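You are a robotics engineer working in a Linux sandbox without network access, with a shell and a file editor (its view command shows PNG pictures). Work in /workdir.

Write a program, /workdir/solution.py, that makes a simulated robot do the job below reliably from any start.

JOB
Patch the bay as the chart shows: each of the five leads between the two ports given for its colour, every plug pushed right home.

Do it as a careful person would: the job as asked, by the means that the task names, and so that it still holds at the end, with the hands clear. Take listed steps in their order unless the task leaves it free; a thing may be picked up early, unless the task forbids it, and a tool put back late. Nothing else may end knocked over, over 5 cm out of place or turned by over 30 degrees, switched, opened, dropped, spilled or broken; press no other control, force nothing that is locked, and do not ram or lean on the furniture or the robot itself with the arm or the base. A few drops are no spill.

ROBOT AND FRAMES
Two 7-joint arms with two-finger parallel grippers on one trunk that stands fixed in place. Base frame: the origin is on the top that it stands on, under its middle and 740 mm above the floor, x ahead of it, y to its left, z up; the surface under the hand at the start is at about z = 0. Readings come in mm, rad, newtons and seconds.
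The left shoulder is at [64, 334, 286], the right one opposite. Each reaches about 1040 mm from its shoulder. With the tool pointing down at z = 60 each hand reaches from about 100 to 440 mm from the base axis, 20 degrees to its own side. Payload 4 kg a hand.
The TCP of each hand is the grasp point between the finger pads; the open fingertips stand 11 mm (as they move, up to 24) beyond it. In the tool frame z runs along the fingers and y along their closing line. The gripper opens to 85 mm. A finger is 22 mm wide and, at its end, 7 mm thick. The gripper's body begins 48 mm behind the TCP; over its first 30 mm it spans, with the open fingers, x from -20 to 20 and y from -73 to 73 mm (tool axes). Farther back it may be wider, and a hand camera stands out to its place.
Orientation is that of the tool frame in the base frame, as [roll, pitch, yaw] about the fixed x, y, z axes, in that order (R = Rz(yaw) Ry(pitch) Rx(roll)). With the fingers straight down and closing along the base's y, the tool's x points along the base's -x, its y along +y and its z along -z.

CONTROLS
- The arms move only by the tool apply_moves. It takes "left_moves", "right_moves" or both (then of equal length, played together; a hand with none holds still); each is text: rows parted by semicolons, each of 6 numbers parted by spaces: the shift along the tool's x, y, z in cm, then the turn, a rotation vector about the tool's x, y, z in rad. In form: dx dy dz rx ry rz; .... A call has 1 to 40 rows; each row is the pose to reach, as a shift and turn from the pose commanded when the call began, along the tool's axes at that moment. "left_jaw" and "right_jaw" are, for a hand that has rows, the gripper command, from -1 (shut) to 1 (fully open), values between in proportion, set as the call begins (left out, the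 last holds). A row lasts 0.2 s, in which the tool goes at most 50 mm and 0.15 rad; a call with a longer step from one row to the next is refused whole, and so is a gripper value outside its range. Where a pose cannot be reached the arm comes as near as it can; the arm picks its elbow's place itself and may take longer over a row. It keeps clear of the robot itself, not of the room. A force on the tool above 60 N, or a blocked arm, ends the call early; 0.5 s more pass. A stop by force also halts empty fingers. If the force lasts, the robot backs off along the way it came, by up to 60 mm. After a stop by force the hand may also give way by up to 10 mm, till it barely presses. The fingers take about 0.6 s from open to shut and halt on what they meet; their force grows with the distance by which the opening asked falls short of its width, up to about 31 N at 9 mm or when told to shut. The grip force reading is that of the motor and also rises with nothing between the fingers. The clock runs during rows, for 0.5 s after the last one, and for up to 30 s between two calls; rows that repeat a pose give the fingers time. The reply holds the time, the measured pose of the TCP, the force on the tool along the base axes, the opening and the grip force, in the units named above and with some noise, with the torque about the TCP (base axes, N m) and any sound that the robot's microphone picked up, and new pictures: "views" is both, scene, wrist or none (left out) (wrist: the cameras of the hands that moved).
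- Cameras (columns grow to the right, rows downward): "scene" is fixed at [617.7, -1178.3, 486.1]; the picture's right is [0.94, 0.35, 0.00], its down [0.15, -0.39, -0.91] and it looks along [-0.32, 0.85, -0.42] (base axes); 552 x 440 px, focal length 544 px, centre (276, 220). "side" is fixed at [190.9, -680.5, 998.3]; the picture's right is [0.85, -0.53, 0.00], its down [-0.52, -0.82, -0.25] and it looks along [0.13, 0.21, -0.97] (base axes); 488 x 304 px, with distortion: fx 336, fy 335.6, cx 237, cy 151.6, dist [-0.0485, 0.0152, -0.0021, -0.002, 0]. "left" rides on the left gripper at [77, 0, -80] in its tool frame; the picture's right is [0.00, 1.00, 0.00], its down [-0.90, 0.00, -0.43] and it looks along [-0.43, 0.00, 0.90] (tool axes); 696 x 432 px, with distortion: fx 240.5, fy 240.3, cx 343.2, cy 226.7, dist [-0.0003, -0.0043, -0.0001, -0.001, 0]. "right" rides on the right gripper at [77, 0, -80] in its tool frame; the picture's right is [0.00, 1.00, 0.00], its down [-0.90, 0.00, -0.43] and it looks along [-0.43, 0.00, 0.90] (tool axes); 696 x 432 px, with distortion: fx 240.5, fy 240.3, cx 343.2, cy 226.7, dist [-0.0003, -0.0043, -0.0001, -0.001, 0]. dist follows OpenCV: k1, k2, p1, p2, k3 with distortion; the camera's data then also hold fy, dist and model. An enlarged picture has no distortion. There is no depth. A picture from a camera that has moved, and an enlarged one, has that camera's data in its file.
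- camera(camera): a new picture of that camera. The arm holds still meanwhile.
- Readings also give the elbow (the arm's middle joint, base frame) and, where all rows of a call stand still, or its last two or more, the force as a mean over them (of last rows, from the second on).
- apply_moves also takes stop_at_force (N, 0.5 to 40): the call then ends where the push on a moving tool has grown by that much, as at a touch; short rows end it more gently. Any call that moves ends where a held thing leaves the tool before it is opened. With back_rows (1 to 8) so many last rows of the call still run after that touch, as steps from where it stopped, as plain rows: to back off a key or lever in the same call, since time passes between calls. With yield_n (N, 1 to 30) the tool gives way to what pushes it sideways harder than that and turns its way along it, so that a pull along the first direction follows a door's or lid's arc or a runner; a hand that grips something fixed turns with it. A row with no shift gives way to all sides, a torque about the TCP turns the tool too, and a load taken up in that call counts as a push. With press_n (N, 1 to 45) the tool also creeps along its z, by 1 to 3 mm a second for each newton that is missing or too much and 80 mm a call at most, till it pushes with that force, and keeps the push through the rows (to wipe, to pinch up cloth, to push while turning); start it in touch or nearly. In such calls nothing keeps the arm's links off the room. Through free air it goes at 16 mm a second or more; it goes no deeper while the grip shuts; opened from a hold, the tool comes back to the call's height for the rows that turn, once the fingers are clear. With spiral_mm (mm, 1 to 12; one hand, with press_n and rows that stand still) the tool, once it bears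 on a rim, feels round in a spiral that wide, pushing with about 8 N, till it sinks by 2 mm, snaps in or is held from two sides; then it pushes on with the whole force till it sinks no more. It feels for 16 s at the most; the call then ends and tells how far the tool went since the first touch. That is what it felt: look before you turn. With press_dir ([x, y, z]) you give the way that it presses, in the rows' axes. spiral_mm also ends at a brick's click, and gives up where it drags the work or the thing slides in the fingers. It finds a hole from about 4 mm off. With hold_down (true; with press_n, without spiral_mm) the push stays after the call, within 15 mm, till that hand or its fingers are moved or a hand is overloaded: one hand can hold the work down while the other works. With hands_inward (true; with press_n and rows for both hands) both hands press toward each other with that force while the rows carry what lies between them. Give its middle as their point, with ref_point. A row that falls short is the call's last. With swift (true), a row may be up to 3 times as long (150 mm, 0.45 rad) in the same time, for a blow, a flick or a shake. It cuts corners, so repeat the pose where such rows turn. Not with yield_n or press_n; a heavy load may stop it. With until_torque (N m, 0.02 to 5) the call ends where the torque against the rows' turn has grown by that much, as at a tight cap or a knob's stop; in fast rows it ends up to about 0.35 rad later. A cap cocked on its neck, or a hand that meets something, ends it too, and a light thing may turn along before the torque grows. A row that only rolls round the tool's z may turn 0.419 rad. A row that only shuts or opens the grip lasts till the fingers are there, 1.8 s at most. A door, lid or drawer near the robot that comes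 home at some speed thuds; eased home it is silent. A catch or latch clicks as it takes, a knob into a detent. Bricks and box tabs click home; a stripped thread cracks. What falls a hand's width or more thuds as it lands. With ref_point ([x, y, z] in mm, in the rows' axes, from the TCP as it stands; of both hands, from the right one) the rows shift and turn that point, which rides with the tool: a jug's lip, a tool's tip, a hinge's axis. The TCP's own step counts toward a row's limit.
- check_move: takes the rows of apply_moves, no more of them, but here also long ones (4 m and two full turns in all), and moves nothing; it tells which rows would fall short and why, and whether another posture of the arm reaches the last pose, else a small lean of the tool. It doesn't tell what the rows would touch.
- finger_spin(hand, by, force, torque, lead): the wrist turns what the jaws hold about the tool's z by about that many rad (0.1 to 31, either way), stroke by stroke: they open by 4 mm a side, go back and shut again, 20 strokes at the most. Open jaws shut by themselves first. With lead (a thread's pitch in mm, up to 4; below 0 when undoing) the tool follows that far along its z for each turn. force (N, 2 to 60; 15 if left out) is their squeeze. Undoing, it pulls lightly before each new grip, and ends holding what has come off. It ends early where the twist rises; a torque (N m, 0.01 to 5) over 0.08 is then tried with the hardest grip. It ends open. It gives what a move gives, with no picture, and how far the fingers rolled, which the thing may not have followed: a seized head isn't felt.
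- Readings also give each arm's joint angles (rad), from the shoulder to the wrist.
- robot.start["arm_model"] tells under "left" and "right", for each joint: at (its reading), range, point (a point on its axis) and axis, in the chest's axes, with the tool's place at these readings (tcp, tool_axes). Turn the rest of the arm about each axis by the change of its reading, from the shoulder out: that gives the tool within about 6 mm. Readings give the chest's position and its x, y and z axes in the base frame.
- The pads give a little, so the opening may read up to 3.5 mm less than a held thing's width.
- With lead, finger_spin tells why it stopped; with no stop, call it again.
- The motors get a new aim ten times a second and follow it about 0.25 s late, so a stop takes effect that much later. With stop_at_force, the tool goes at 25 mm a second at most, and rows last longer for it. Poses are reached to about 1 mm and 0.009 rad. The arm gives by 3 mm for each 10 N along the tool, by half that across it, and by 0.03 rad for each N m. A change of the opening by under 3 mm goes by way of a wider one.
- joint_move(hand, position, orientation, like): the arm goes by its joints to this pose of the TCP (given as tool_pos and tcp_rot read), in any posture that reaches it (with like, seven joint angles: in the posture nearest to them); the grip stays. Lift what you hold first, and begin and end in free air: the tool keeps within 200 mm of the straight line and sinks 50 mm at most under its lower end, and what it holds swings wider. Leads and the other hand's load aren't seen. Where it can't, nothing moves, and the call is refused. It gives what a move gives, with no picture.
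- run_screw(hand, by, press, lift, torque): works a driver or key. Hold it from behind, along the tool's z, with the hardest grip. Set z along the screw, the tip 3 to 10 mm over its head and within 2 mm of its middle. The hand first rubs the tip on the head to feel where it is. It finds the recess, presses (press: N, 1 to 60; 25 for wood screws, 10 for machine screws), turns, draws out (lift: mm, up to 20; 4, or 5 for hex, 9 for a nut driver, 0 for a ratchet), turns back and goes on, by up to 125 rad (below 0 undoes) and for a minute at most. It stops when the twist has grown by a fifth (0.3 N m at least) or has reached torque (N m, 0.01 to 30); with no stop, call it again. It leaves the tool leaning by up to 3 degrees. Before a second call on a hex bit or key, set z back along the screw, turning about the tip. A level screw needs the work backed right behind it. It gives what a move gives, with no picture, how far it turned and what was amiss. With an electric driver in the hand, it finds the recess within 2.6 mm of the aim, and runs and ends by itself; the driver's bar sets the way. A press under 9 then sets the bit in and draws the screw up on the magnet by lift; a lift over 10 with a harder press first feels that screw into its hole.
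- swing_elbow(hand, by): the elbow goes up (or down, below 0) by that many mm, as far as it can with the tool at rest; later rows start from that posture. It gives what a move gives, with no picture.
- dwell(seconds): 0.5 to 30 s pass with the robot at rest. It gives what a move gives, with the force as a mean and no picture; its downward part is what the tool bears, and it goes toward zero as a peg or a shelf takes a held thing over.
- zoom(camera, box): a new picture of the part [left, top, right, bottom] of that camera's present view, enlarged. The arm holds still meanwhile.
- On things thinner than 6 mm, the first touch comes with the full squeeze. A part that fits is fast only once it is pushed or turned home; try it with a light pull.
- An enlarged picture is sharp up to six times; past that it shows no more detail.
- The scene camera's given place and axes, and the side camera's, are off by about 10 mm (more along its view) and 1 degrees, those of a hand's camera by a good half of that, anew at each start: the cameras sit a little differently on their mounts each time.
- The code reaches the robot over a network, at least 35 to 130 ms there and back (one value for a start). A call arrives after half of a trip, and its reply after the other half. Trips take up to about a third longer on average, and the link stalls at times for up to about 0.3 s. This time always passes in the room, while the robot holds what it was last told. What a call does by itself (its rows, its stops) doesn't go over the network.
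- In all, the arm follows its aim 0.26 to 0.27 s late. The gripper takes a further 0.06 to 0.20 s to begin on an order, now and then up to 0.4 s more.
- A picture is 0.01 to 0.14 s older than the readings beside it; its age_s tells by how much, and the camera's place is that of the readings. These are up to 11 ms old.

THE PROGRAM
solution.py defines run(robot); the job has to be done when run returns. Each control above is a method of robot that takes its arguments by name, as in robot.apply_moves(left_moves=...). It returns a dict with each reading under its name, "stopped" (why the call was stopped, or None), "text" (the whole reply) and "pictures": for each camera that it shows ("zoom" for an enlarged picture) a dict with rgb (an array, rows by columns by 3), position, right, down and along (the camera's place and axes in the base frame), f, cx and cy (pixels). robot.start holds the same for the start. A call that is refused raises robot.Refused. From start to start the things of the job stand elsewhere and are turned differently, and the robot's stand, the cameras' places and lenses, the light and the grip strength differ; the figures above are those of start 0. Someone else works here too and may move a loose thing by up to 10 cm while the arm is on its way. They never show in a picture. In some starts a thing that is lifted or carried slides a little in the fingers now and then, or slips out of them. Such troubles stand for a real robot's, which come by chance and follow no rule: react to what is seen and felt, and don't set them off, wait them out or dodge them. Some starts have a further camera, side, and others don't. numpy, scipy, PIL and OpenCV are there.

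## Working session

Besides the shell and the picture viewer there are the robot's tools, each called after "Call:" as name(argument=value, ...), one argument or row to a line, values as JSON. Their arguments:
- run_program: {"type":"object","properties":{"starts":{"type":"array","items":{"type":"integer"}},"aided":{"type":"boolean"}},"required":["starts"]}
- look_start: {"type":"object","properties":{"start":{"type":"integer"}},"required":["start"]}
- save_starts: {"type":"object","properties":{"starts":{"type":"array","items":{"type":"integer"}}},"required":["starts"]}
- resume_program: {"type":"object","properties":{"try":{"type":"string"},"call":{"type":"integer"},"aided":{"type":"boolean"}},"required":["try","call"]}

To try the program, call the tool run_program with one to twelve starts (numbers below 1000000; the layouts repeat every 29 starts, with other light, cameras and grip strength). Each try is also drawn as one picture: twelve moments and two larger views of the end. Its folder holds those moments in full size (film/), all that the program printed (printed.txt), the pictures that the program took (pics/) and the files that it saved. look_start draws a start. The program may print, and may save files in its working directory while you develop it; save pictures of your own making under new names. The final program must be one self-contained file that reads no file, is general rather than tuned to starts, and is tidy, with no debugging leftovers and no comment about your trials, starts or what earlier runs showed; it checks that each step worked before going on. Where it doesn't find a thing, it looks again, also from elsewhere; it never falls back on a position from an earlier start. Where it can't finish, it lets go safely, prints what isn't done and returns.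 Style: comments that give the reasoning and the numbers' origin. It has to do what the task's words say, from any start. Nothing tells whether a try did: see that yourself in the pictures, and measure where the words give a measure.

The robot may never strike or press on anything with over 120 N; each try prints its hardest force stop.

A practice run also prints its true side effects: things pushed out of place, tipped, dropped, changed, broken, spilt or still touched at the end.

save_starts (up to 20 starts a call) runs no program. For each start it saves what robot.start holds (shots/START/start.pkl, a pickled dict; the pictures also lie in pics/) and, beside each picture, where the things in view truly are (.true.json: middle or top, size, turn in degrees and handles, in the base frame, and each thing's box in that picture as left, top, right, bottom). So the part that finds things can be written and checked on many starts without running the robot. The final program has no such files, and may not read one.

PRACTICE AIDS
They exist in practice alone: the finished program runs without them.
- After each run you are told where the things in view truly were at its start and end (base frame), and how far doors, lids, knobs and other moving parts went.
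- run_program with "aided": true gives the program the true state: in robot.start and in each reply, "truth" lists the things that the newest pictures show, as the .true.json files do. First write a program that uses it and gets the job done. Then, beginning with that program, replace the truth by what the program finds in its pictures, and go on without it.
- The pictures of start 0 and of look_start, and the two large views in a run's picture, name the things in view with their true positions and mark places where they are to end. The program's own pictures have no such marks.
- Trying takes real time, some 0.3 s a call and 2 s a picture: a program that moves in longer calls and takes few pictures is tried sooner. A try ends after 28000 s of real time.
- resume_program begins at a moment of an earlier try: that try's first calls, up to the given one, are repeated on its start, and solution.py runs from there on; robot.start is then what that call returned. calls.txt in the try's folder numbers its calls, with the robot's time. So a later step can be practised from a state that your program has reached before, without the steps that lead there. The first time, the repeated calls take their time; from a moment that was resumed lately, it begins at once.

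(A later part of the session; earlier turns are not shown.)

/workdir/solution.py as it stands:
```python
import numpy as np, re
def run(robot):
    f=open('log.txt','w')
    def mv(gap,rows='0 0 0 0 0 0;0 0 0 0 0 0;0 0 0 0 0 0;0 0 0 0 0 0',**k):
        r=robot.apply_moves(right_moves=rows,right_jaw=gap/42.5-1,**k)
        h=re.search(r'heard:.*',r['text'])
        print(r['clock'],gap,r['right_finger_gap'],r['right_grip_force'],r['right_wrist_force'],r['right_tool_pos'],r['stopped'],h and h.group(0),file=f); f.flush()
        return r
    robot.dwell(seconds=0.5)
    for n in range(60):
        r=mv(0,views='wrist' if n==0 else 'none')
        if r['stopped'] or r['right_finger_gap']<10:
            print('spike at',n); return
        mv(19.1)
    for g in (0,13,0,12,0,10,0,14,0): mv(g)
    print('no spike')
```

```bash
cd /workdir; sed -n 1,270p dev/p4_job.py
```

```text
# --------------------------------------------------------------------- job

# N; a port resists with 3 N at first and with 8 to 12 N over the last 10 mm. The bay slides from 15 to 20 N.
START_PUSH, HOME_PUSHES, LAST_PUSH, PULL = 8.0, (14.0, 17.0), 12.0, 20.0
MOST_PUSHES = 6  # fresh grips on one plug; more would only shove the bay along
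CARRY_Z = 75.0  # a carried plug's axis: the fingertips then pass 20 mm over the plugs in the ports
# From a TCP this high a lead hangs clear of the table, with its far pin 65 mm behind the hand and 400 mm below.
HANG_Z, HANG_BACK, HANG_LENGTH = 450.0, 65.0, 400.0
STAND_OFF = 11.0  # from the pin's tip to the port while aiming: the whole nut still shows past the pin
VIEWPOINTS = ((-40, -30, 270), (0, -20, 360), (-170, -10, 270), (140, -30, 270))  # the hand hides little of the bay
ROUNDS = 80  # ten plugs take about 15 steps; the rest is for setbacks


class Job:
    def __init__(self, robot):
        self.arm, self.spare = Arm(robot, "right"), Arm(robot, "left")
        self.bay = self.neutral = self.chart = None
        self.filled = {}  # port: the colour of the plug that is in it
        self.home = set()  # the ports whose plugs snapped or were seen to be home
        self.pushes = collections.Counter()  # port: how often its plug has been gripped afresh and pushed
        self.bay_in_doubt = self.checked = False
        self.held = None  # the plug in the hand: its colour, and its shoulder and axis in the tool frame
        self.setbacks = collections.Counter()  # colour: steps since one of its plugs last went in
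        self.failed = []  # spots where a grip went wrong

    # ---- getting to know the place

    def look_from(self, x, y, z, tilt, gap):
        """A picture with the TCP at these bay coordinates."""
        self.arm.hover(*eased(self.bay.point(x, y, z), grip_axes(self.bay.inward, tilt)), gap=gap, look=True)
        return self.arm.view

    def look_down_on(self, point):
        """A picture with the camera right above a point and the open fingers out of its way.
        At this tilt the camera is 50 mm behind the TCP and 220 mm high."""
        ahead = self.bay.inward
        ahead = turn(UP * max(0.1 - angle_between(point - SHOULDER, ahead), 0)) @ ahead  # spares the last joint
        self.arm.hover(*eased(np.r_[point[:2], SAFE_Z] + ahead * 50, grip_axes(ahead, -0.3)), gap=85, look=True)
        return self.arm.view

    def find_bay(self):
        """Find the bay from high up, and then again from right before it until two looks agree."""
        arm, last = self.arm, None
        elsewhere = itertools.cycle((-0.2, 0.3, -0.7))  # bearings from the shoulder
        for _ in range(8):
            found = find_bay(arm.view, arm.shown(arm.view, 8)) if arm.view else None
            if found and last and found.moved_from(last) < 25:
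                self.bay = found
                return
            if found and 200 < apart(found.origin, SHOULDER) < 700:  # or its ports would be out of reach
                last = found
                arm.hover(*eased(found.point(0, -60, 300), grip_axes(found.inward)), gap=22, look=True)
            else:
                ahead = heading(next(elsewhere))
                arm.hover(SHOULDER * [1, 1, 0] + ahead * 340 + UP * 360, grip_axes(turn(UP * 0.4) @ ahead), gap=22, look=True)
        raise Trouble("the bay was not found")

    def calibrate(self):
        """Find the camera's error on its mount, together with the bay's exact pose,
        from the ports as seen with the hand turned about all three axes."""
        arm = self.arm
        sightings = number_ports(self.look_from(0, -60, 160, 0.2, 85), self.bay)
        if len(sightings) < 7:
            raise Trouble("too few of the ports showed")
        bay, arm.mount, _ = fit_bay(sightings, self.bay, np.zeros(6), True)
        sightings = sight_ports(arm.view, bay, 4)
        for x, y, z, tilt, roll, yaw in ((110, -60, 85, 0.4, 0, 0.5), (110, -60, 85, 0.1, -0.2, -0.5), (-80, -55, 90, 0.05, 0.35, 0)):
            arm.go([(bay.point(x, y, z), turn(UP * yaw) @ grip_axes(bay.inward, tilt, roll))], guard=TOUCH, look=True, hold=2)
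            sightings += sight_ports(arm.view, bay, 12)
            bay, arm.mount, miss = fit_bay(sightings, bay, arm.mount, True)
        if len(sightings) < 16 or miss > 0.5:
            raise Trouble("the looks at the ports did not agree")
        self.bay = bay

    def sight_bay(self):
        """Renew the bay's exact pose from the nuts of the empty ports."""
        self.bay_in_doubt = False
        for x in (0, 60, -60):
            sightings = sight_ports(self.look_from(x, -60, 160, 0.2, 85), self.bay, 12)
            if len(sightings) >= 2:
                self.bay = fit_bay(sightings, self.bay, self.arm.mount, False)[0]
                return

    def read_chart(self):
        """The chart stands behind the bay, with its drawing about 200 mm back and 130 mm up."""
        for x, y, times in ((0, -20, 1.7), (40, 20, 1.4), (-40, -60, 1.7), (0, 0, 1.1)):
            self.look_from(x, y, 290, 0.6, 85)
            middle = self.bay.point(0, 200, 130)
            view = self.arm.zoom(middle, times)
            chart = read_chart(view, self.neutral, view.project(middle + self.bay.along) - view.project(middle))
            if chart:
                return chart
        raise Trouble("the chart could not be read")

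    def get_ready(self):
        spare = self.spare  # the left hand starts over the right one's working space
        lifted = np.r_[spare.place[:2], max(spare.place[2], 420)]
        spare.follow([(lifted, spare.axes), (np.array([380.0, 260.0, lifted[2]]), spare.axes)])
        self.find_bay()
        self.neutral = find_neutral(self.arm.view, self.bay)
        chart = self.read_chart()
        self.calibrate()
        self.chart = chart
        for colour, (first, second) in chart.items():
            print(f"chart: {COLOURS[colour]} between ports {first + 1} and {second + 1}")

    def open_ports(self, colour):
        return [port for port in self.chart[colour] if port not in self.filled]

    def map(self, view, around=None):
        """The plan of the table in a picture just taken, and the loose plugs of each unfinished lead."""
        hidden = self.arm.shown(view, 2) | view.outline(self.bay.corners())
        for port, colour in self.filled.items():
            hidden |= Plug(colour, self.bay.port(port), self.bay.inward).shown(view, 2)
        plan = Plan(view, self.bay, self.neutral, hidden, around)
        plugs = {colour: find_plugs(plan, colour, len(self.open_ports(colour))) for colour in self.chart if self.open_ports(colour)}
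        plan.plugs = [plug for lead in plugs.values() for plug in lead]
        plan.strung = np.isin(plan.labels, list(self.filled.values()))  # the cords that hang from the bay
        return plan, plugs

    def survey(self, x, y, z):
        """Look over the whole table, after making sure that the bay is still where it was."""
        view = self.look_from(x, y, z, -0.25, PLUG_GAP)
        seen = fit_outline(view, darkness(view, self.arm.shown(view, 3)), [self.bay])
        if not seen or seen.moved_from(self.bay) > 7:  # the outline is good to about 3 mm
            print("the bay is not where it was")
            self.find_bay()
            self.sight_bay()
            view = self.look_from(x, y, z, -0.25, PLUG_GAP)
        return self.map(view)

    # ---- choosing and taking a plug

    def choose(self):
        """The plan, the next lead's colour and its loose plugs from left to right."""
        first = sum(self.setbacks.values()) // 2  # from elsewhere after setbacks
        for k in range(first, first + len(VIEWPOINTS)):
            plan, plugs = self.survey(*VIEWPOINTS[k % len(VIEWPOINTS)])
            # Finish a lead once begun, but let one that keeps giving trouble wait.
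            colour = min(lead_order(self.bay, self.chart, plugs),
                         key=lambda colour: (self.setbacks[colour] // 10, len(self.open_ports(colour))))
            if len(plugs[colour]) == len(self.open_ports(colour)):
                break
        return plan, colour, sorted(plugs[colour], key=self.x_of)

    def x_of(self, plug):
        return self.bay.local(plug.at(BARREL + TAIL))[0]

    def examine(self, plug, around):
        """Look closely at a plug and what lies round it. Returns None if no plug shows there."""
        plan, plugs = self.map(self.look_down_on(plug.at(30)), around)
        near = [other for other in plugs[plug.colour] if apart(other.at(17), plug.at(17)) < 25]
        if not near:
            return None
        found = min(near, key=lambda other: apart(other.at(17), plug.at(17)))
        found = fit_plug(self.arm.zoom(found.at(17), 3), self.neutral, [found], (5, 5, 1.5, 0.2, 0.03))
        return Site(plan, self.filled, found, self.failed)

    def first_in_reach(self, grips):
        for grip in grips[:6]:
            above = eased(np.r_[grip.pose[0][:2], SAFE_Z], grip.pose[1])
            if self.arm.reaches([above, grip.pose, *grip.draw]):
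                return grip
        return None

    def close_on(self, grip):
        """Come down on a grip from above and shut the fingers."""
        arm, (place, axes) = self.arm, grip.pose
        arm.hover(np.r_[place[:2], SAFE_Z], axes, gap=grip.gap, hold=2)
        # The stop above the plug takes out what the way down missed.
        if arm.follow([(place + UP * 18, axes)], guard=TOUCH - 1):
            arm.follow([(place - UP * 1.5, axes)], guard=TOUCH - 1)
        if arm.place[2] > place[2] + 2 or apart(arm.place, place) > 4:
            self.failed.append(grip.point)
            raise Trouble("the fingers came down on something")
        arm.follow([(np.r_[place[:2], arm.place[2] + 0.6], axes)], gap=0, hold=4)

    def lead_through(self, grip, route):
        """Take what the hand has gripped along a route. If it does not get through, bring it back."""
        arm = self.arm
        if arm.follow(route, guard=TOUCH) and arm.is_at(*route[-1]):
            return
        if arm.gap < 1.5:
            raise Trouble("the lead slipped out of the fingers")
        route = [grip.pose, *route]
        on_way = np.argmin([np.linalg.norm(arm.place - a) + np.linalg.norm(arm.place - b) - np.linalg.norm(b - a)
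                            for (a, _), (b, _) in zip(route, route[1:])])
        arm.follow([*route[on_way:0:-1], (grip.pose[0] + UP * 5, grip.pose[1])], guard=TOUCH + 2)
        self.failed.append(grip.point)
        raise Trouble("the lead could not be taken all the way")

    def shift(self, plugs, around):
        """Lift one of these plugs out by its cord and lay it down in the open."""
        colour = COLOURS[plugs[0].colour]
        options = [(grip, plug) for plug in plugs for grip in Site(around, self.filled, plug, self.failed).shifts()[:1]]
        if not options:
            raise Trouble(f"there is no way to get hold of a {colour} plug")
        rough, plug = min(options, key=lambda option: option[0].cost)
        plan, _ = self.map(self.look_down_on(rough.point), around)
        grip = self.first_in_reach(Site(plan, self.filled, plug, self.failed).shifts(rough.point))
        if not grip:
            self.failed += [rough.point + self.bay.axes @ (x, y, 0) for x in (-6, 0, 6) for y in (-6, 0, 6)]
            raise Trouble(f"there is no room for the fingers on that part of the {colour} lead")
        print(f"moving a {colour} plug into the open")
        self.close_on(grip)
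        if self.arm.gap < 1.5:
            self.failed.append(grip.point)
            raise Trouble("the fingers closed on nothing")
        self.lead_through(grip, grip.draw)
        self.let_go()
        self.failed.clear()

    def held_plug(self):
        colour, shoulder, ahead = self.held
        return Plug(colour, self.arm.place + self.arm.axes @ shoulder, self.arm.axes @ ahead)

    def see_held(self, view, guess):
        """Renew where the plug sits in the hand; it may have slid or tipped between the pads."""
        arm = self.arm
        guesses = []
        for pitch, slid in itertools.product((0, 0.25, -0.25), (0, 6, -6, 12, -12)):
            ahead = turn(guess.side * pitch) @ guess.ahead
            guesses.append(Plug(guess.colour, guess.at(BARREL / 2 + slid) + ahead * BARREL / 2, ahead))
        plug = fit_plug(view, self.neutral, guesses, (3, 0.7, 2.5, 0.02, 0.06))
        if not 11 < arm.gap < 16 or plug.score < 0.35:  # a gripped barrel reads 14, a cord 3.5
            raise Trouble(f"the hand does not hold the {COLOURS[guess.colour]} plug by its barrel")
        self.held = (plug.colour, arm.axes.T @ (plug.shoulder - arm.place), arm.axes.T @ plug.ahead)

    def pick_up(self, plug, grip):
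        arm = self.arm
        self.close_on(grip)
        ahead = unit(np.cross(arm.axes[:, 1], UP))
        plug = Plug(plug.colour, grip.point + ahead * apart(plug.shoulder, grip.point), ahead)
        try:
            self.see_held(arm.zoom(plug.at(np.array([-PIN, BARREL + TAIL])), 4), plug)
        except Trouble:
            self.failed.append(grip.point)
            raise

    # ---- plugging in

    def pose_at_port(self, port, depth):
        """The pose that has the held plug in line with a port and its pin's tip `depth` inside."""
        _, shoulder, ahead = self.held
        for roll in np.arange(0, 0.6, 0.05):  # a plug is round, so the wrist may lean aside, away from the shoulder
            axes = turn(self.bay.inward * roll) @ np.c_[self.bay.inward, self.bay.along, -UP] @ axes_of_plug(ahead).T
            outermost = self.bay.port(port) - self.bay.inward * (PIN + STAND_OFF) - axes @ shoulder
            if wrist_distance(outermost, axes) > WRIST_NEAREST + 3:
                break
        return outermost + self.bay.inward * (STAND_OFF + depth), axes

    def carry(self, grip, port, landing=None):
        """Draw the held plug free and take it before its port. With a landing place for
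        the far plug, the whole lead is lifted on the way and laid down from there."""
        bay = self.bay
        goal, axes = self.pose_at_port(port, -STAND_OFF)
        drawn, turned = grip.draw[-1]
        lifted = np.r_[drawn[:2], max(CARRY_Z + 17, drawn[2])]
        if landing is None:  # the pin swings 57 mm round the fingers, so the hand only turns when that far from the front
            stops = [lifted - bay.inward * max(bay.local(lifted)[1] + 70, 0)]
        else:
            stops = [np.r_[lifted[:2], HANG_Z], *(landing + bay.inward * HANG_BACK + UP * z for z in (HANG_Z, HANG_LENGTH))]
        stops = [lifted, *stops, goal + UP * (CARRY_Z - PORT_Z)]
        route, spin = [*grip.draw, eased(lifted, turned)], rotvec(axes @ turned.T)
        for leg, (start, end) in enumerate(zip(stops, stops[1:])):
            for share in np.linspace(0, 1, int(np.linalg.norm(end - start) / 60) + 3)[1:]:
                swing = turn(spin * np.clip(leg - 1 + share, 0, 1))  # the hand turns on the second leg
                route.append(eased(start + (end - start) * share, swing @ turned))
```

```bash
cd /workdir; sed -n 271,520p dev/p4_job.py; cat dev/dbg.py; cat dev/exp8.py
```

```text
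        self.lead_through(grip, [*route, (goal, axes)])

    def aim(self, port):
        """See both the plug in the hand and the port's nut in one picture, and line them up."""
        arm, bay = self.arm, self.bay
        view = arm.zoom([self.held_plug().at(BARREL + TAIL + 5), bay.port(port) + UP * 22], 3.5)
        self.see_held(view, self.held_plug())
        if deepest(*self.held[1:]) < 12:
            raise Trouble("the plug has slid too far in the fingers")
        nuts = [nut for nut in find_nuts(view, bay, 9, (port,)) if np.hypot(nut[0] - PORT_X[port], nut[1] - PORT_Z) < 9]
        if nuts:
            x, z, _ = max(nuts, key=lambda nut: nut[2])
            ray = bay.point(x, 0, z) - view.place
            shift = view.place + ray * (PORT_Z - view.place[2]) / ray[2] - bay.port(port)
            self.bay = Bay(*(bay.numbers + np.r_[shift[:2], 0]))
            self.bay_in_doubt |= np.linalg.norm(shift) > 2.5  # one nut does not tell how it has turned
        place, axes = self.pose_at_port(port, -3)
        for _ in range(3):
            free = arm.follow([(place, axes)], guard=TOUCH, hold=1)
            miss = np.linalg.norm(np.cross(arm.place - place, bay.inward))
            if miss < 1.2 or not free:
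                break
        if miss > 4:  # further than the push can feel its way
            raise Trouble(f"the plug could not be lined up with port {port + 1}")

    def depth(self, port):
        return (self.held_plug().shoulder - self.bay.port(port)) @ self.bay.inward + PIN

    def push_home(self, port):
        """Push the held plug on until it snaps, and let go."""
        arm = self.arm
        for force in HOME_PUSHES:
            if not arm.snapped:
                arm.press(self.bay.inward, force)
                self.bay_in_doubt |= not arm.snapped
            if self.depth(port) > PIN + 4:  # then it is the bay or the grip that gives way
                break
        if arm.snapped:  # the press ends at the snap, which comes up to 3 mm before the shoulder meets the nut
            arm.press(self.bay.inward, LAST_PUSH)
            self.home.add(port)
        self.let_go()

    def plug_in(self, port):
        arm = self.arm
        for _ in range(3):
            self.aim(port)
            arm.press(self.bay.inward, START_PUSH)
            if 3 < self.depth(port) < PIN / 2:  # a second push starts without the strain of the first
                arm.press(self.bay.inward, START_PUSH)
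            if self.depth(port) > 10:
                break
            arm.go([self.pose_at_port(port, -STAND_OFF)], guard=HOME_PUSHES[0])
        else:
            self.bay_in_doubt = True
            raise Trouble(f"the plug did not go into port {port + 1}")
        self.filled[port], self.pushes[port] = self.held[0], 0
        if not arm.snapped:
            if deepest(*self.held[1:]) < PIN + 1.5:  # the hand would meet the bay; it grips afresh further back
                return self.let_go()
            # A plug that is held a little askew jams. Let loose for a moment, it lines up with the port.
            arm.set_gap(arm.gap + 5)
            arm.set_gap(0)
        self.push_home(port)

    def put_down(self):
        """Lay a plug that is still in the hand on the table, clear of the bay, and let go."""
        arm = self.arm
        if self.held and arm.gap > 1.5 and arm.place[2] > PORT_Z:
            out = arm.place - self.bay.inward * max(self.bay.local(arm.place)[1] + 125, 0)
            arm.follow([eased(out, arm.axes), eased(np.r_[out[:2], fingertip(arm.gap) + 4], arm.axes)], guard=TOUCH)
        self.let_go()

    def let_go(self):
        """Open just enough to be free, since other plugs stand close by, and draw the fingers up."""
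        arm = self.arm
        self.held = None
        if arm.gap < 17:
            arm.set_gap(max(arm.gap + 7, CORD_GAP))
        arm.rise([(arm.place - arm.axes[:, 2] * 22, arm.axes)])

    def landing(self, plan, plug, port, far):
        """Where to set down the far plug of a lead that is about to get its first port, or None if it can stay.
        Dragged along or pushed by the springy cord, it would run under finished leads or take loose ones along."""
        other_port = sum(self.chart[plug.colour]) - port
        if other_port in self.filled:
            return None
        place, cost = far_landing(plan, plug.colour, port, other_port)
        if far is None or apart(far.shoulder, self.bay.port(port)) > 320:
            return place
        in_the_way = min(self.x_of(plug), PORT_X[port]) < self.x_of(far) < max(self.x_of(plug), PORT_X[port])
        near_leads = plan.read(distances(plan.strung), far.at(np.array([-PIN, 0, BARREL]))).min() < 60
        return place if in_the_way or near_leads and cost < 10 else None

    def next_plug(self):
        plan, colour, plugs = self.choose()
        ports = self.open_ports(colour)
        self.setbacks[colour] += 1  # taken back if all goes well
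        if len(ports) == 1 and (not plugs or self.setbacks[colour] % 4 == 0):
            return self.lay_afresh(sum(self.chart[colour]) - ports[0], plan)
        if not plugs:
            self.setbacks[colour] += 4
            raise Trouble(f"no {COLOURS[colour]} plug was found")
        # The left plug goes to the left port, or the cord would get a loop. The longer trip
        # comes first: it opens the lead and leaves the other plug well away from the bay.
        sites = []
        for plug, port in sorted(zip(plugs, ports), key=lambda pair: -abs(self.x_of(pair[0]) - PORT_X[pair[1]])):
            sites.append(self.examine(plug, plan))
            grip = sites[-1] and self.first_in_reach(sites[-1].pick_ups())
            if grip:
                landing = self.landing(plan, plug, port, next((other for other in plugs if other is not plug), None))
                self.pick_up(sites[-1].plug, grip)
                self.carry(grip, port, landing)
                self.plug_in(port)
                print(f"{COLOURS[colour]} plug put into port {port + 1}")
                self.setbacks[colour], self.failed = 0, []
                return
        if len(ports) == 1 and not (sites[0] and sites[0].plug.score > 0.25):  # a bend of the cord can look like a plug
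            raise Trouble(f"the loose {COLOURS[colour]} plug does not show clearly")
        self.shift(plugs, plan)

    def lay_afresh(self, port, plan):
        """Bring out a loose plug that is hidden or hemmed in, by lifting its lead by the end that is already in a port."""
        arm, colour = self.arm, self.filled[port]
        print(f"laying the {COLOURS[colour]} lead out afresh")
        landing, _ = far_landing(plan, colour, port, sum(self.chart[colour]) - port)
        self.grip_in_port(port)
        self.home.discard(port)
        self.bay_in_doubt = True
        arm.follow([eased(arm.place - self.bay.inward * out, arm.axes) for out in (12, 24, PIN + STAND_OFF)], guard=PULL)
        if self.depth(port) > 0:
            raise Trouble(f"the plug does not come out of port {port + 1}")
        del self.filled[port]
        pose = (arm.place, arm.axes)
        self.carry(Grip(0, arm.place, pose, PLUG_GAP, [pose]), port, landing)
        self.plug_in(port)

    # ---- making sure

    def inspect(self, ports):
        """The plugs that are seen from above in these neighbouring ports."""
        middle = self.bay.point(np.mean(PORT_X[ports]), -50, PORT_Z)
        self.look_down_on(middle)
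        view = self.arm.zoom(middle + self.bay.inward * 25, 2.2)
        plugs = {}
        for port in ports:
            guesses = [Plug(self.filled[port], self.bay.port(port) - self.bay.inward * out, self.bay.inward)
                       for out in (0, 5, 10, 15, 20)]
            plugs[port] = fit_plug(view, self.neutral, guesses, (5, 1.5, 0.7, 0.05, 0.02))
        return plugs

    def grip_in_port(self, port):
        """Take hold of the plug in a port, wherever it is seen to stand."""
        arm = self.arm
        plug = self.inspect([port])[port]
        if plug.score < 0.35:
            self.survey(*VIEWPOINTS[0])  # it may be the bay that is not in its place
            plug = self.inspect([port])[port]
        if plug.score < 0.35:
            del self.filled[port]
            self.home.discard(port)
            raise Trouble(f"the plug is not in port {port + 1}")
        for roll in np.arange(0, 0.6, 0.05):
            axes = grip_axes(self.bay.inward, 0.08, roll)
            place = plug.at(28) - axes[:, 2] * 16
            if wrist_distance(place, axes) > WRIST_NEAREST:
                break
        above = place - axes[:, 2] * (SAFE_Z - place[2]) / -axes[2, 2]
        arm.hover(above, axes, gap=PLUG_GAP, hold=2)
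        arm.go([(place - axes[:, 2] * 18, axes)], guard=TOUCH - 1)
        arm.go([(place, axes)], guard=TOUCH - 1)
        arm.set_gap(0)
        if not 11 < arm.gap < 16:
            raise Trouble(f"the fingers missed the plug in port {port + 1}")
        self.held = (plug.colour, arm.axes.T @ (plug.shoulder - arm.place), arm.axes.T @ self.bay.inward)

    def make_sure(self, port):
        """Push again on a plug that did not snap. If it still doesn't, it may be home already: look."""
        self.pushes[port] += 1
        self.grip_in_port(port)
        self.push_home(port)
        if port not in self.home:
            self.sight_bay()
            if self.is_home(port, self.inspect([port])[port]):
                self.home.add(port)

    def is_home(self, port, plug):
        """The picture tells the gap between shoulder and nut to about 1 mm. A small one that outlasts pushes is its error."""
        gap = (self.bay.port(port) - plug.shoulder) @ self.bay.inward
        return plug.score >= 0.35 and gap < min(1.3 + 0.4 * self.pushes[port], 2.5)

    def to_push(self):
        return [port for port in sorted(self.filled) if port not in self.home and self.pushes[port] < MOST_PUSHES]

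    def check_all(self):
        self.sight_bay()
        for group in np.array_split(sorted(self.filled), 3):
            for port, plug in self.inspect(list(group)).items():
                if not self.is_home(port, plug):
                    self.home.discard(port)
        self.checked = not self.to_push()

    def step(self):
        if self.bay and self.arm.is_twisted():  # high up and clear of the chart, as the hand may swing meanwhile
            self.arm.hover(*eased(self.bay.point(0, -60, 300), grip_axes(self.bay.inward)))
            with contextlib.suppress(self.arm.robot.Refused):
                self.arm.untwist()
        if self.chart is None:
            self.get_ready()
        elif self.bay_in_doubt:
            self.sight_bay()
        elif self.to_push():
            self.make_sure(self.to_push()[0])
        elif any(self.open_ports(colour) for colour in self.chart):
            self.next_plug()
        else:
            self.check_all()

    def report(self):
        if self.chart is None:
            print("not done: nothing was plugged in")
            return
        left = [(colour, port) for colour, ports in self.chart.items() for port in ports if port not in self.home]
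        for colour, port in left:
            print(f"not done: the {COLOURS[colour]} plug is not home in port {port + 1}")
        if not left:
            print("done: all ten plugs are home" if self.checked else "not done: the last look over the plugs")


def run(robot):
    job = Job(robot)
    for _ in range(ROUNDS):
        try:
            job.step()
        except (Trouble, robot.Refused) as trouble:
            print(trouble)
            job.put_down()
        if job.checked:
            break
    job.put_down()
    job.arm.follow([eased(np.r_[job.arm.place[:2], max(job.arm.place[2], 220)], job.arm.axes)])
    job.report()


# ---- development hooks (not part of the final file)
import pickle, sys, time, traceback
np.set_printoptions(suppress=True, linewidth=200, precision=1)
DBG = dict(job=None, n=0, k=0, said=[])
LOGF = open('log.txt', 'w')
_print = print
def log(*a):
    _print(*a, file=LOGF); LOGF.flush()
def print(*a):
    log('>>', *a); DBG.setdefault('said', []).append(' '.join(str(x) for x in a))
def loc(p):
    j = DBG['job']
    return j.bay.local(p) if j and j.bay else p
def pl(p):
    b = DBG['job'].bay
    return f"{COLOURS[p.colour]} {b.local(p.shoulder)} hd {np.degrees(angle_between(b.inward, p.ahead)):.0f} pitch {p.ahead[2]:.2f} sc {p.score:.2f}"
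_take = Arm.take
def take(self, reply):
    _take(self, reply)
    j = DBG['job']
    if j and j.bay and self.side == 'right':
        who = [f.name for f in traceback.extract_stack() if f.name not in ('follow', 'go', 'take', 'run', 'step', '<module>', 'wrap') and 'solution' in f.filename][-2:]
        h = re.search(r'heard:.*', reply['text'])
        log(f"   {reply['clock']:.0f}s {'/'.join(who)} at {loc(self.place)} F {self.force @ j.bay.axes} gap {self.gap:.1f} j7 {reply['right_joint angles'][6]:.2f} el {np.cross(level(self.place - WRIST_TO_TCP * self.axes[:, 2] - SHOULDER), self.elbow - SHOULDER)[2]:.0f} q2 {self.joints[1]:.1f}",
            re.sub(r'stopped in |\(right hand\)|; the commanded pose.*|the force on the tool changed by as much as was ', '', self.stopped or '')[:130], h.group(0) if h else '')
Arm.take = take
def dump(tag, **kw):
    DBG['k'] += 1
    j = DBG['job']
    kw.update(call=DBG['n'], bay=j.bay.numbers, neutral=j.neutral, filled=dict(j.filled), place=j.arm.place, axes=j.arm.axes, gap=j.arm.gap, mount=j.arm.mount)
    for key, v in list(kw.items()):
        if isinstance(v, View):
            d = dict(v.__dict__); d['rgb'] = cv2.imencode('.png', d['rgb'])[1]; kw[key] = d
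        if isinstance(v, Plug): kw[key] = (v.colour, v.shoulder, v.ahead, v.score)
    pickle.dump(kw, open(f"d{DBG['k']:03d}_{tag}.pkl", 'wb'))
    return DBG['k']
def after(cls, name, fn):
    old = getattr(cls, name)
    def wrap(self, *a, **k):
        r = old(self, *a, **k); fn(self, r, *a, **k); return r
    setattr(cls, name, wrap)
def _map(self, r, view, around=None):
    k = dump('look' if around is not None else 'survey', view=view)
    log('MAP', k, 'look' if around is not None else 'survey', '; '.join(pl(p) for l in r[1].values() for p in l) if around is None else '')
    im = r[0].rgb[..., ::-1].copy(); im[~r[0].known] //= 2
    for l in r[1].values():
        for p in l: cv2.polylines(im, [r[0].pixels(p.at(np.array([-30, 0])))], False, (255, 255, 255), 1)
    DBG['im'] = im
    if around is None: cv2.imwrite(f's{k:03d}.jpg', im[::-1])
after(Job, 'map', _map)
after(Job, 'examine', lambda s, r, *a: log('EXAMINE', r and pl(r.plug), 'path', r and len(r.path) * 4))
after(Job, 'choose', lambda s, r: log('CHOOSE', COLOURS[r[1]], [pl(p) for p in r[2]], s.setbacks[r[1]]))
_far = far_landing
def far_landing(*a):
    r = _far(*a); log('FAR', loc(r[0]).round(), 'cost %.1f' % r[1]); return r
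after(Job, 'landing', lambda s, r, *a: r is not None and log('LIFT'))
after(Arm, 'untwist', lambda s, r: log('UNTWIST', s.joints.round(2).tolist()))
after(Job, 'calibrate', lambda s, r: log('CAL', s.bay.numbers * [1, 1, 57.3], s.arm.mount * [1, 1, 1, 1000, 1000, 1000]))
after(Job, 'inspect', lambda s, r, ports: [log('INSPECT', port + 1, pl(p), 'dx %.1f' % (loc(p.shoulder)[0] - PORT_X[port])) for port, p in r.items()])
def _reach(self, r, poses):
    if not r: log('   out of reach', loc(poses[1][0]), 'wind %.2f' % winding(*poses[1]), 'wrist %.0f' % wrist_distance(*poses[1]))
after(Arm, 'reaches', _reach)
def _first(self, g, grips):
    if g is None: return log('GRIP none')
    im = DBG['im']; P = lambda p: np.round(self.bay.local(np.array(p))[..., :2] - Plan.CORNER).astype(np.int32)
    ax = g.pose[1]; a = level(-ax[:, 0]); s = np.cross(a, UP)
    cv2.polylines(im, [P([g.point + a * i * 11 + s * k * (g.gap / 2 + 7) for i, k in ((1, 1), (1, -1), (-1, -1), (-1, 1))])], True, (0, 0, 0), 1)
    cv2.polylines(im, [P([g.pose[0]] + [p for p, _ in g.draw])], False, (255, 255, 0), 1)
    cv2.imwrite(f"s{DBG['k']:03d}.jpg", im[::-1])
    log('GRIP', loc(g.point), 'hd %.0f tilt %.2f roll %.2f gap' % (np.degrees(angle_between(self.bay.inward, a)), ax[:, 2] @ a, -ax[:, 2] @ s), g.gap, 'cost %.1f draw' % g.cost, [loc(p).round().tolist() for p, _ in g.draw])
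after(Job, 'first_in_reach', _first)
_see = Job.see_held
def see_held(self, view, guess):
    k = dump('held', view=view, guess=guess)
    _see(self, view, guess)
    log('HELD', k, self.held[1], 'pitch %.3f yaw %.3f' % (-self.held[2][2], self.held[2][1]), 'sc %.2f' % DBG['fit'].score, 'tip', loc(self.held_plug().at(-30)))
Job.see_held = see_held
_fit = fit_plug
def fit_plug(*a):
    DBG['fit'] = _fit(*a); return DBG['fit']
_aim = Job.aim
def aim(self, port):
    b = self.bay; _aim(self, port); log('AIM bay shift', b.local(self.bay.origin), 'nuts', DBG.get('nuts'))
Job.aim = aim
_nuts = find_nuts
def find_nuts(*a):
    r = _nuts(*a); DBG['nuts'] = (r * [1, 1, 100]).round().tolist(); return r
def _press(self, r, way, force):
    j = DBG['job']; t = loc(j.held_plug().at(-30)); port = int(np.argmin(abs(PORT_X - t[0])))
    log('PRESSED', port + 1, force, 'tip', t - [PORT_X[port], 0, PORT_Z], 'room %.0f' % deepest(*j.held[1:]), 'SNAP' if self.snapped else '-')
after(Arm, 'press', _press)
after(Job, 'sight_bay', lambda s, r: log('SIGHT', s.bay.numbers * [1, 1, 57.3]))
_init = Job.__init__
def init(self, robot):
    _init(self, robot); DBG['job'] = self
Job.__init__ = init
_run = run
class Counted:
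    def __init__(self, robot): self.r = robot
    def __getattr__(self, name):
        v = getattr(self.r, name)
        if name in ('start', 'Refused'): return v
        def call(**k):
            DBG['n'] += 1; return v(**k)
        return call
def run(robot):
    try:
        _run(Counted(robot))
    except Exception:
        log(traceback.format_exc()); DBG.setdefault('said', []).append('CRASH ' + traceback.format_exc()[-300:])
    said = [s for s in DBG['said'] if not s.startswith('chart') and 'put into' not in s]
    _print(' | '.join(said)[-700:].replace(' into the open', '').replace('there is ', '').replace('the ', ''))

# stress test: the hand lets go of its load at a random point of some carries
_through = Job.lead_through
RNG = {}
def lead_through(self, grip, route):
    rng = RNG.setdefault('r', np.random.default_rng(int(abs(self.bay.numbers[0]) * 100)))
    if len(route) > 4 and rng.random() < 0.25 and RNG.get('n', 0) < 3:
        RNG['n'] = RNG.get('n', 0) + 1
        k = rng.integers(2, len(route))
        self.arm.follow(route[:k], guard=TOUCH)
        self.arm.set_gap(24); self.arm.follow([(self.arm.place, self.arm.axes)], hold=3); self.arm.set_gap(0)
        log('SLIP at', loc(self.arm.place), 'gap', self.arm.gap)
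        if self.arm.gap < 1.5:
            raise Trouble("TEST slip z%.0f" % self.arm.place[2])
        route = route[k:]
    return _through(self, grip, route)
Job.lead_through = lead_through
```

```bash
cd /workdir; ls runs | tail -30; cat dev/ed.py dev/res.py dev/sh.py dev/lib.py
```

```text
011_start97
011_start99
012_start97
013_start97
014_start97
015_start97
016_start97
017_start97
018_start118
018_start120
018_start125
018_start126
018_start128
018_start133
018_start135
018_start138
018_start141
018_start144
019_start145
019_start146
019_start148
019_start150
019_start151
019_start152
019_start153
019_start156
019_start158
019_start159
020_start148
021_start148
P1,P2,P3,P4,DB=('/workdir/dev/%s.py'%n for n in ('p1_core','p2_see','p3_plan','p4_job','dbg'))
def sub(path, old, new):
    s=open(path).read(); assert s.count(old)==1, (path, s.count(old), old); open(path,'w').write(s.replace(old,new))
def between(path, a, b, new):
    s=open(path).read(); i=s.index(a); j=s.index(b,i); open(path,'w').write(s[:i]+new+s[j:])
# build solution.py for resume_program with the job's state from a dump: res.py RUN/dNNN [experiment file]
import sys,pickle,glob,numpy as np
d=pickle.load(open(glob.glob('/workdir/runs/'+sys.argv[1]+'*.pkl')[0],'rb'))
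src=''.join(open(f'/workdir/dev/{n}.py').read() for n in ('p1_core','p2_see','p3_plan','p4_job','dbg'))
src+=f'''
_init2 = Job.__init__
def init2(self, robot):
    _init2(self, robot)
    self.bay = Bay(*{d['bay'].tolist()}); self.arm.mount = np.array({d['mount'].tolist()})
    self.neutral = np.array({d['neutral'].tolist()}, np.float32); self.filled = {dict((int(k),int(v)) for k,v in d['filled'].items())}; self.home = set(self.filled)
    self.chart = {{0: [0, 7], 1: [1, 6], 2: [2, 9], 3: [3, 8], 4: [5, 10]}}
    self.arm.follow([(self.arm.place, self.arm.axes)], look=True); self.arm.first = (self.arm.view, self.arm.place, self.arm.axes)
Job.__init__ = init2
'''
if len(sys.argv)>2: src+=open('/workdir/dev/'+sys.argv[2]).read()
open('/workdir/solution.py','w').write(src); print('call',d.get('call'))
import sys,cv2,numpy as np
ims=[cv2.imread('/workdir/runs/%s.jpg'%a)[40:, 60:790] for a in sys.argv[1:]]
for im,a in zip(ims,sys.argv[1:]): cv2.putText(im,a,(5,15),0,0.5,(255,255,255),1)
if len(ims)%2: ims.append(ims[0]*0)
cv2.imwrite('/workdir/pics/a.png',np.vstack([np.hstack(ims[i:i+2]) for i in range(0,len(ims),2)]))
import pickle,json,glob,time,sys,os
exec(''.join(open(f'/workdir/dev/{n}.py').read() for n in ('p1_core','p2_see','p3_plan','p4_job')))
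np.set_printoptions(suppress=True,linewidth=200,precision=2)
def mk(d):
    v=View.__new__(View); v.__dict__.update(d)
    if v.rgb.ndim<3: v.rgb=cv2.imdecode(v.rgb,1)
    return v
def sheet(ims,cols,name):
    ims=list(ims)
    while len(ims)%cols: ims.append(ims[0]*0)
    cv2.imwrite('/workdir/pics/'+name,np.vstack([np.hstack(ims[r:r+cols]) for r in range(0,len(ims),cols)]))
def load_pic(path,mount=np.zeros(6)):
    p=json.load(open(path[:-4]+'.json')); p['rgb']=cv2.imread(path)[...,::-1]
    return View(p,mount)
def fake(place,axes,gap):
    a=Arm.__new__(Arm); a.place,a.axes,a.gap=place,axes,gap; return a
CHART={0: [0, 7], 1: [1, 6], 2: [2, 9], 3: [3, 8], 4: [5, 10]}
def fakejob(d):
    j=Job.__new__(Job); j.arm=fake(d['place'],d['axes'],d['gap']); j.bay=Bay(*d['bay']); j.neutral=d['neutral']; j.filled=d['filled']; j.chart=CHART; j.failed=[]
    return j
```

```bash
cd /workdir; grep -h "INSPECT" runs/019_*/log.txt | awk '{print $5}' | sort -n | awk '{printf "%s ", $1} END {print ""}' | cut -c1-1500; echo; grep -h "INSPECT" runs/019_start145/log.txt; echo; grep -h "INSPECT" runs/018_start126/log.txt
```

```text
-12.8 -12. -11. -10.8 -10.7 -9.9 -9.8 -9.8 -9.7 -8.4 -8.3 -8.3 -8.1 -7. -3.7 -3.7 -0.5 -0.5 -0.5 -0.4 -0.4 -0.4 -0.4 -0.4 -0.4 -0.4 -0.4 -0.4 -0.3 -0.3 -0.2 -0.2 -0.2 -0.2 -0.2 -0.2 -0.2 -0.2 -0.1 -0.1 -0.1 -0.1 -0.1 -0.1 -0.1 -0.1 -0.1 -0.1 -0.1 -0. -0. -0. -0. -0. -0. -0. -0. -0. -0. 0. 0. 0. 0. 0.1 0.1 0.1 0.1 0.1 0.1 0.1 0.1 0.1 0.1 0.1 0.1 0.2 0.2 0.2 0.2 0.2 0.2 0.3 0.3 0.3 0.3 0.3 0.3 0.4 0.4 0.5 0.5 0.5 0.5 0.5 0.5 0.5 0.5 0.5 0.6 0.6 0.6 0.7 0.8 0.9 0.9 0.9 1. 2.3 24.4 24.7 25. 25.1 25.4 25.4 25.4 25.5 61.3 

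INSPECT 8 red [61.4 -7.  39.9] hd -0 pitch 0.00 sc 0.93 dx -0.1
INSPECT 7 yellow [24.5 -9.8 40. ] hd -1 pitch 0.00 sc 0.95 dx -0.0
INSPECT 1 red [-209.3   -0.2   39.8] hd 1 pitch 0.00 sc 0.95 dx 0.2
INSPECT 2 yellow [-172.4   -0.3   40. ] hd 0 pitch 0.00 sc 0.95 dx 0.1
INSPECT 3 green [-135.3   -0.2   39.9] hd 0 pitch 0.00 sc 0.95 dx 0.2
INSPECT 4 blue [-98.2  -0.3  39.9] hd -0 pitch 0.00 sc 0.96 dx 0.3
INSPECT 6 purple [-24.6  -0.2  39.9] hd -0 pitch 0.00 sc 0.95 dx -0.1
INSPECT 7 yellow [24.4 -0.2 40. ] hd -0 pitch 0.00 sc 0.99 dx -0.1
INSPECT 8 red [61.4 -0.1 39.8] hd -1 pitch 0.00 sc 0.97 dx -0.1
INSPECT 9 blue [98.5  0.  39.9] hd -0 pitch 0.00 sc 0.96 dx -0.0
INSPECT 10 green [135.6   0.   39.9] hd -0 pitch 0.00 sc 0.96 dx 0.1
INSPECT 11 purple [172.6   0.   39.8] hd -0 pitch 0.00 sc 0.96 dx 0.1

INSPECT 8 red [ 61.3 -11.1  39.9] hd -0 pitch 0.00 sc 0.96 dx -0.2
INSPECT 1 red [-209.5   -0.8   39.9] hd 1 pitch 0.00 sc 0.96 dx 0.0
INSPECT 2 yellow [-172.5    0.3   40. ] hd 0 pitch 0.00 sc 0.95 dx -0.0
INSPECT 3 green [-135.4    0.3   39.9] hd -0 pitch 0.00 sc 0.96 dx 0.1
INSPECT 4 blue [-98.3  -1.   39.9] hd 0 pitch 0.00 sc 0.97 dx 0.2
INSPECT 6 purple [-24.4  -0.   39.8] hd 0 pitch 0.00 sc 0.95 dx 0.1
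INSPECT 7 yellow [24.6 -0.1 40. ] hd 0 pitch 0.00 sc 0.99 dx 0.1
INSPECT 8 red [61.6 -0.3 39.9] hd -1 pitch 0.00 sc 0.95 dx 0.1
INSPECT 9 blue [98.4  0.1 39.8] hd -0 pitch 0.00 sc 0.99 dx -0.1
INSPECT 10 green [135.4   0.   39.9] hd -1 pitch 0.00 sc 0.99 dx -0.1
INSPECT 11 purple [172.7  -0.1  39.9] hd -1 pitch 0.00 sc 0.95 dx 0.2
```

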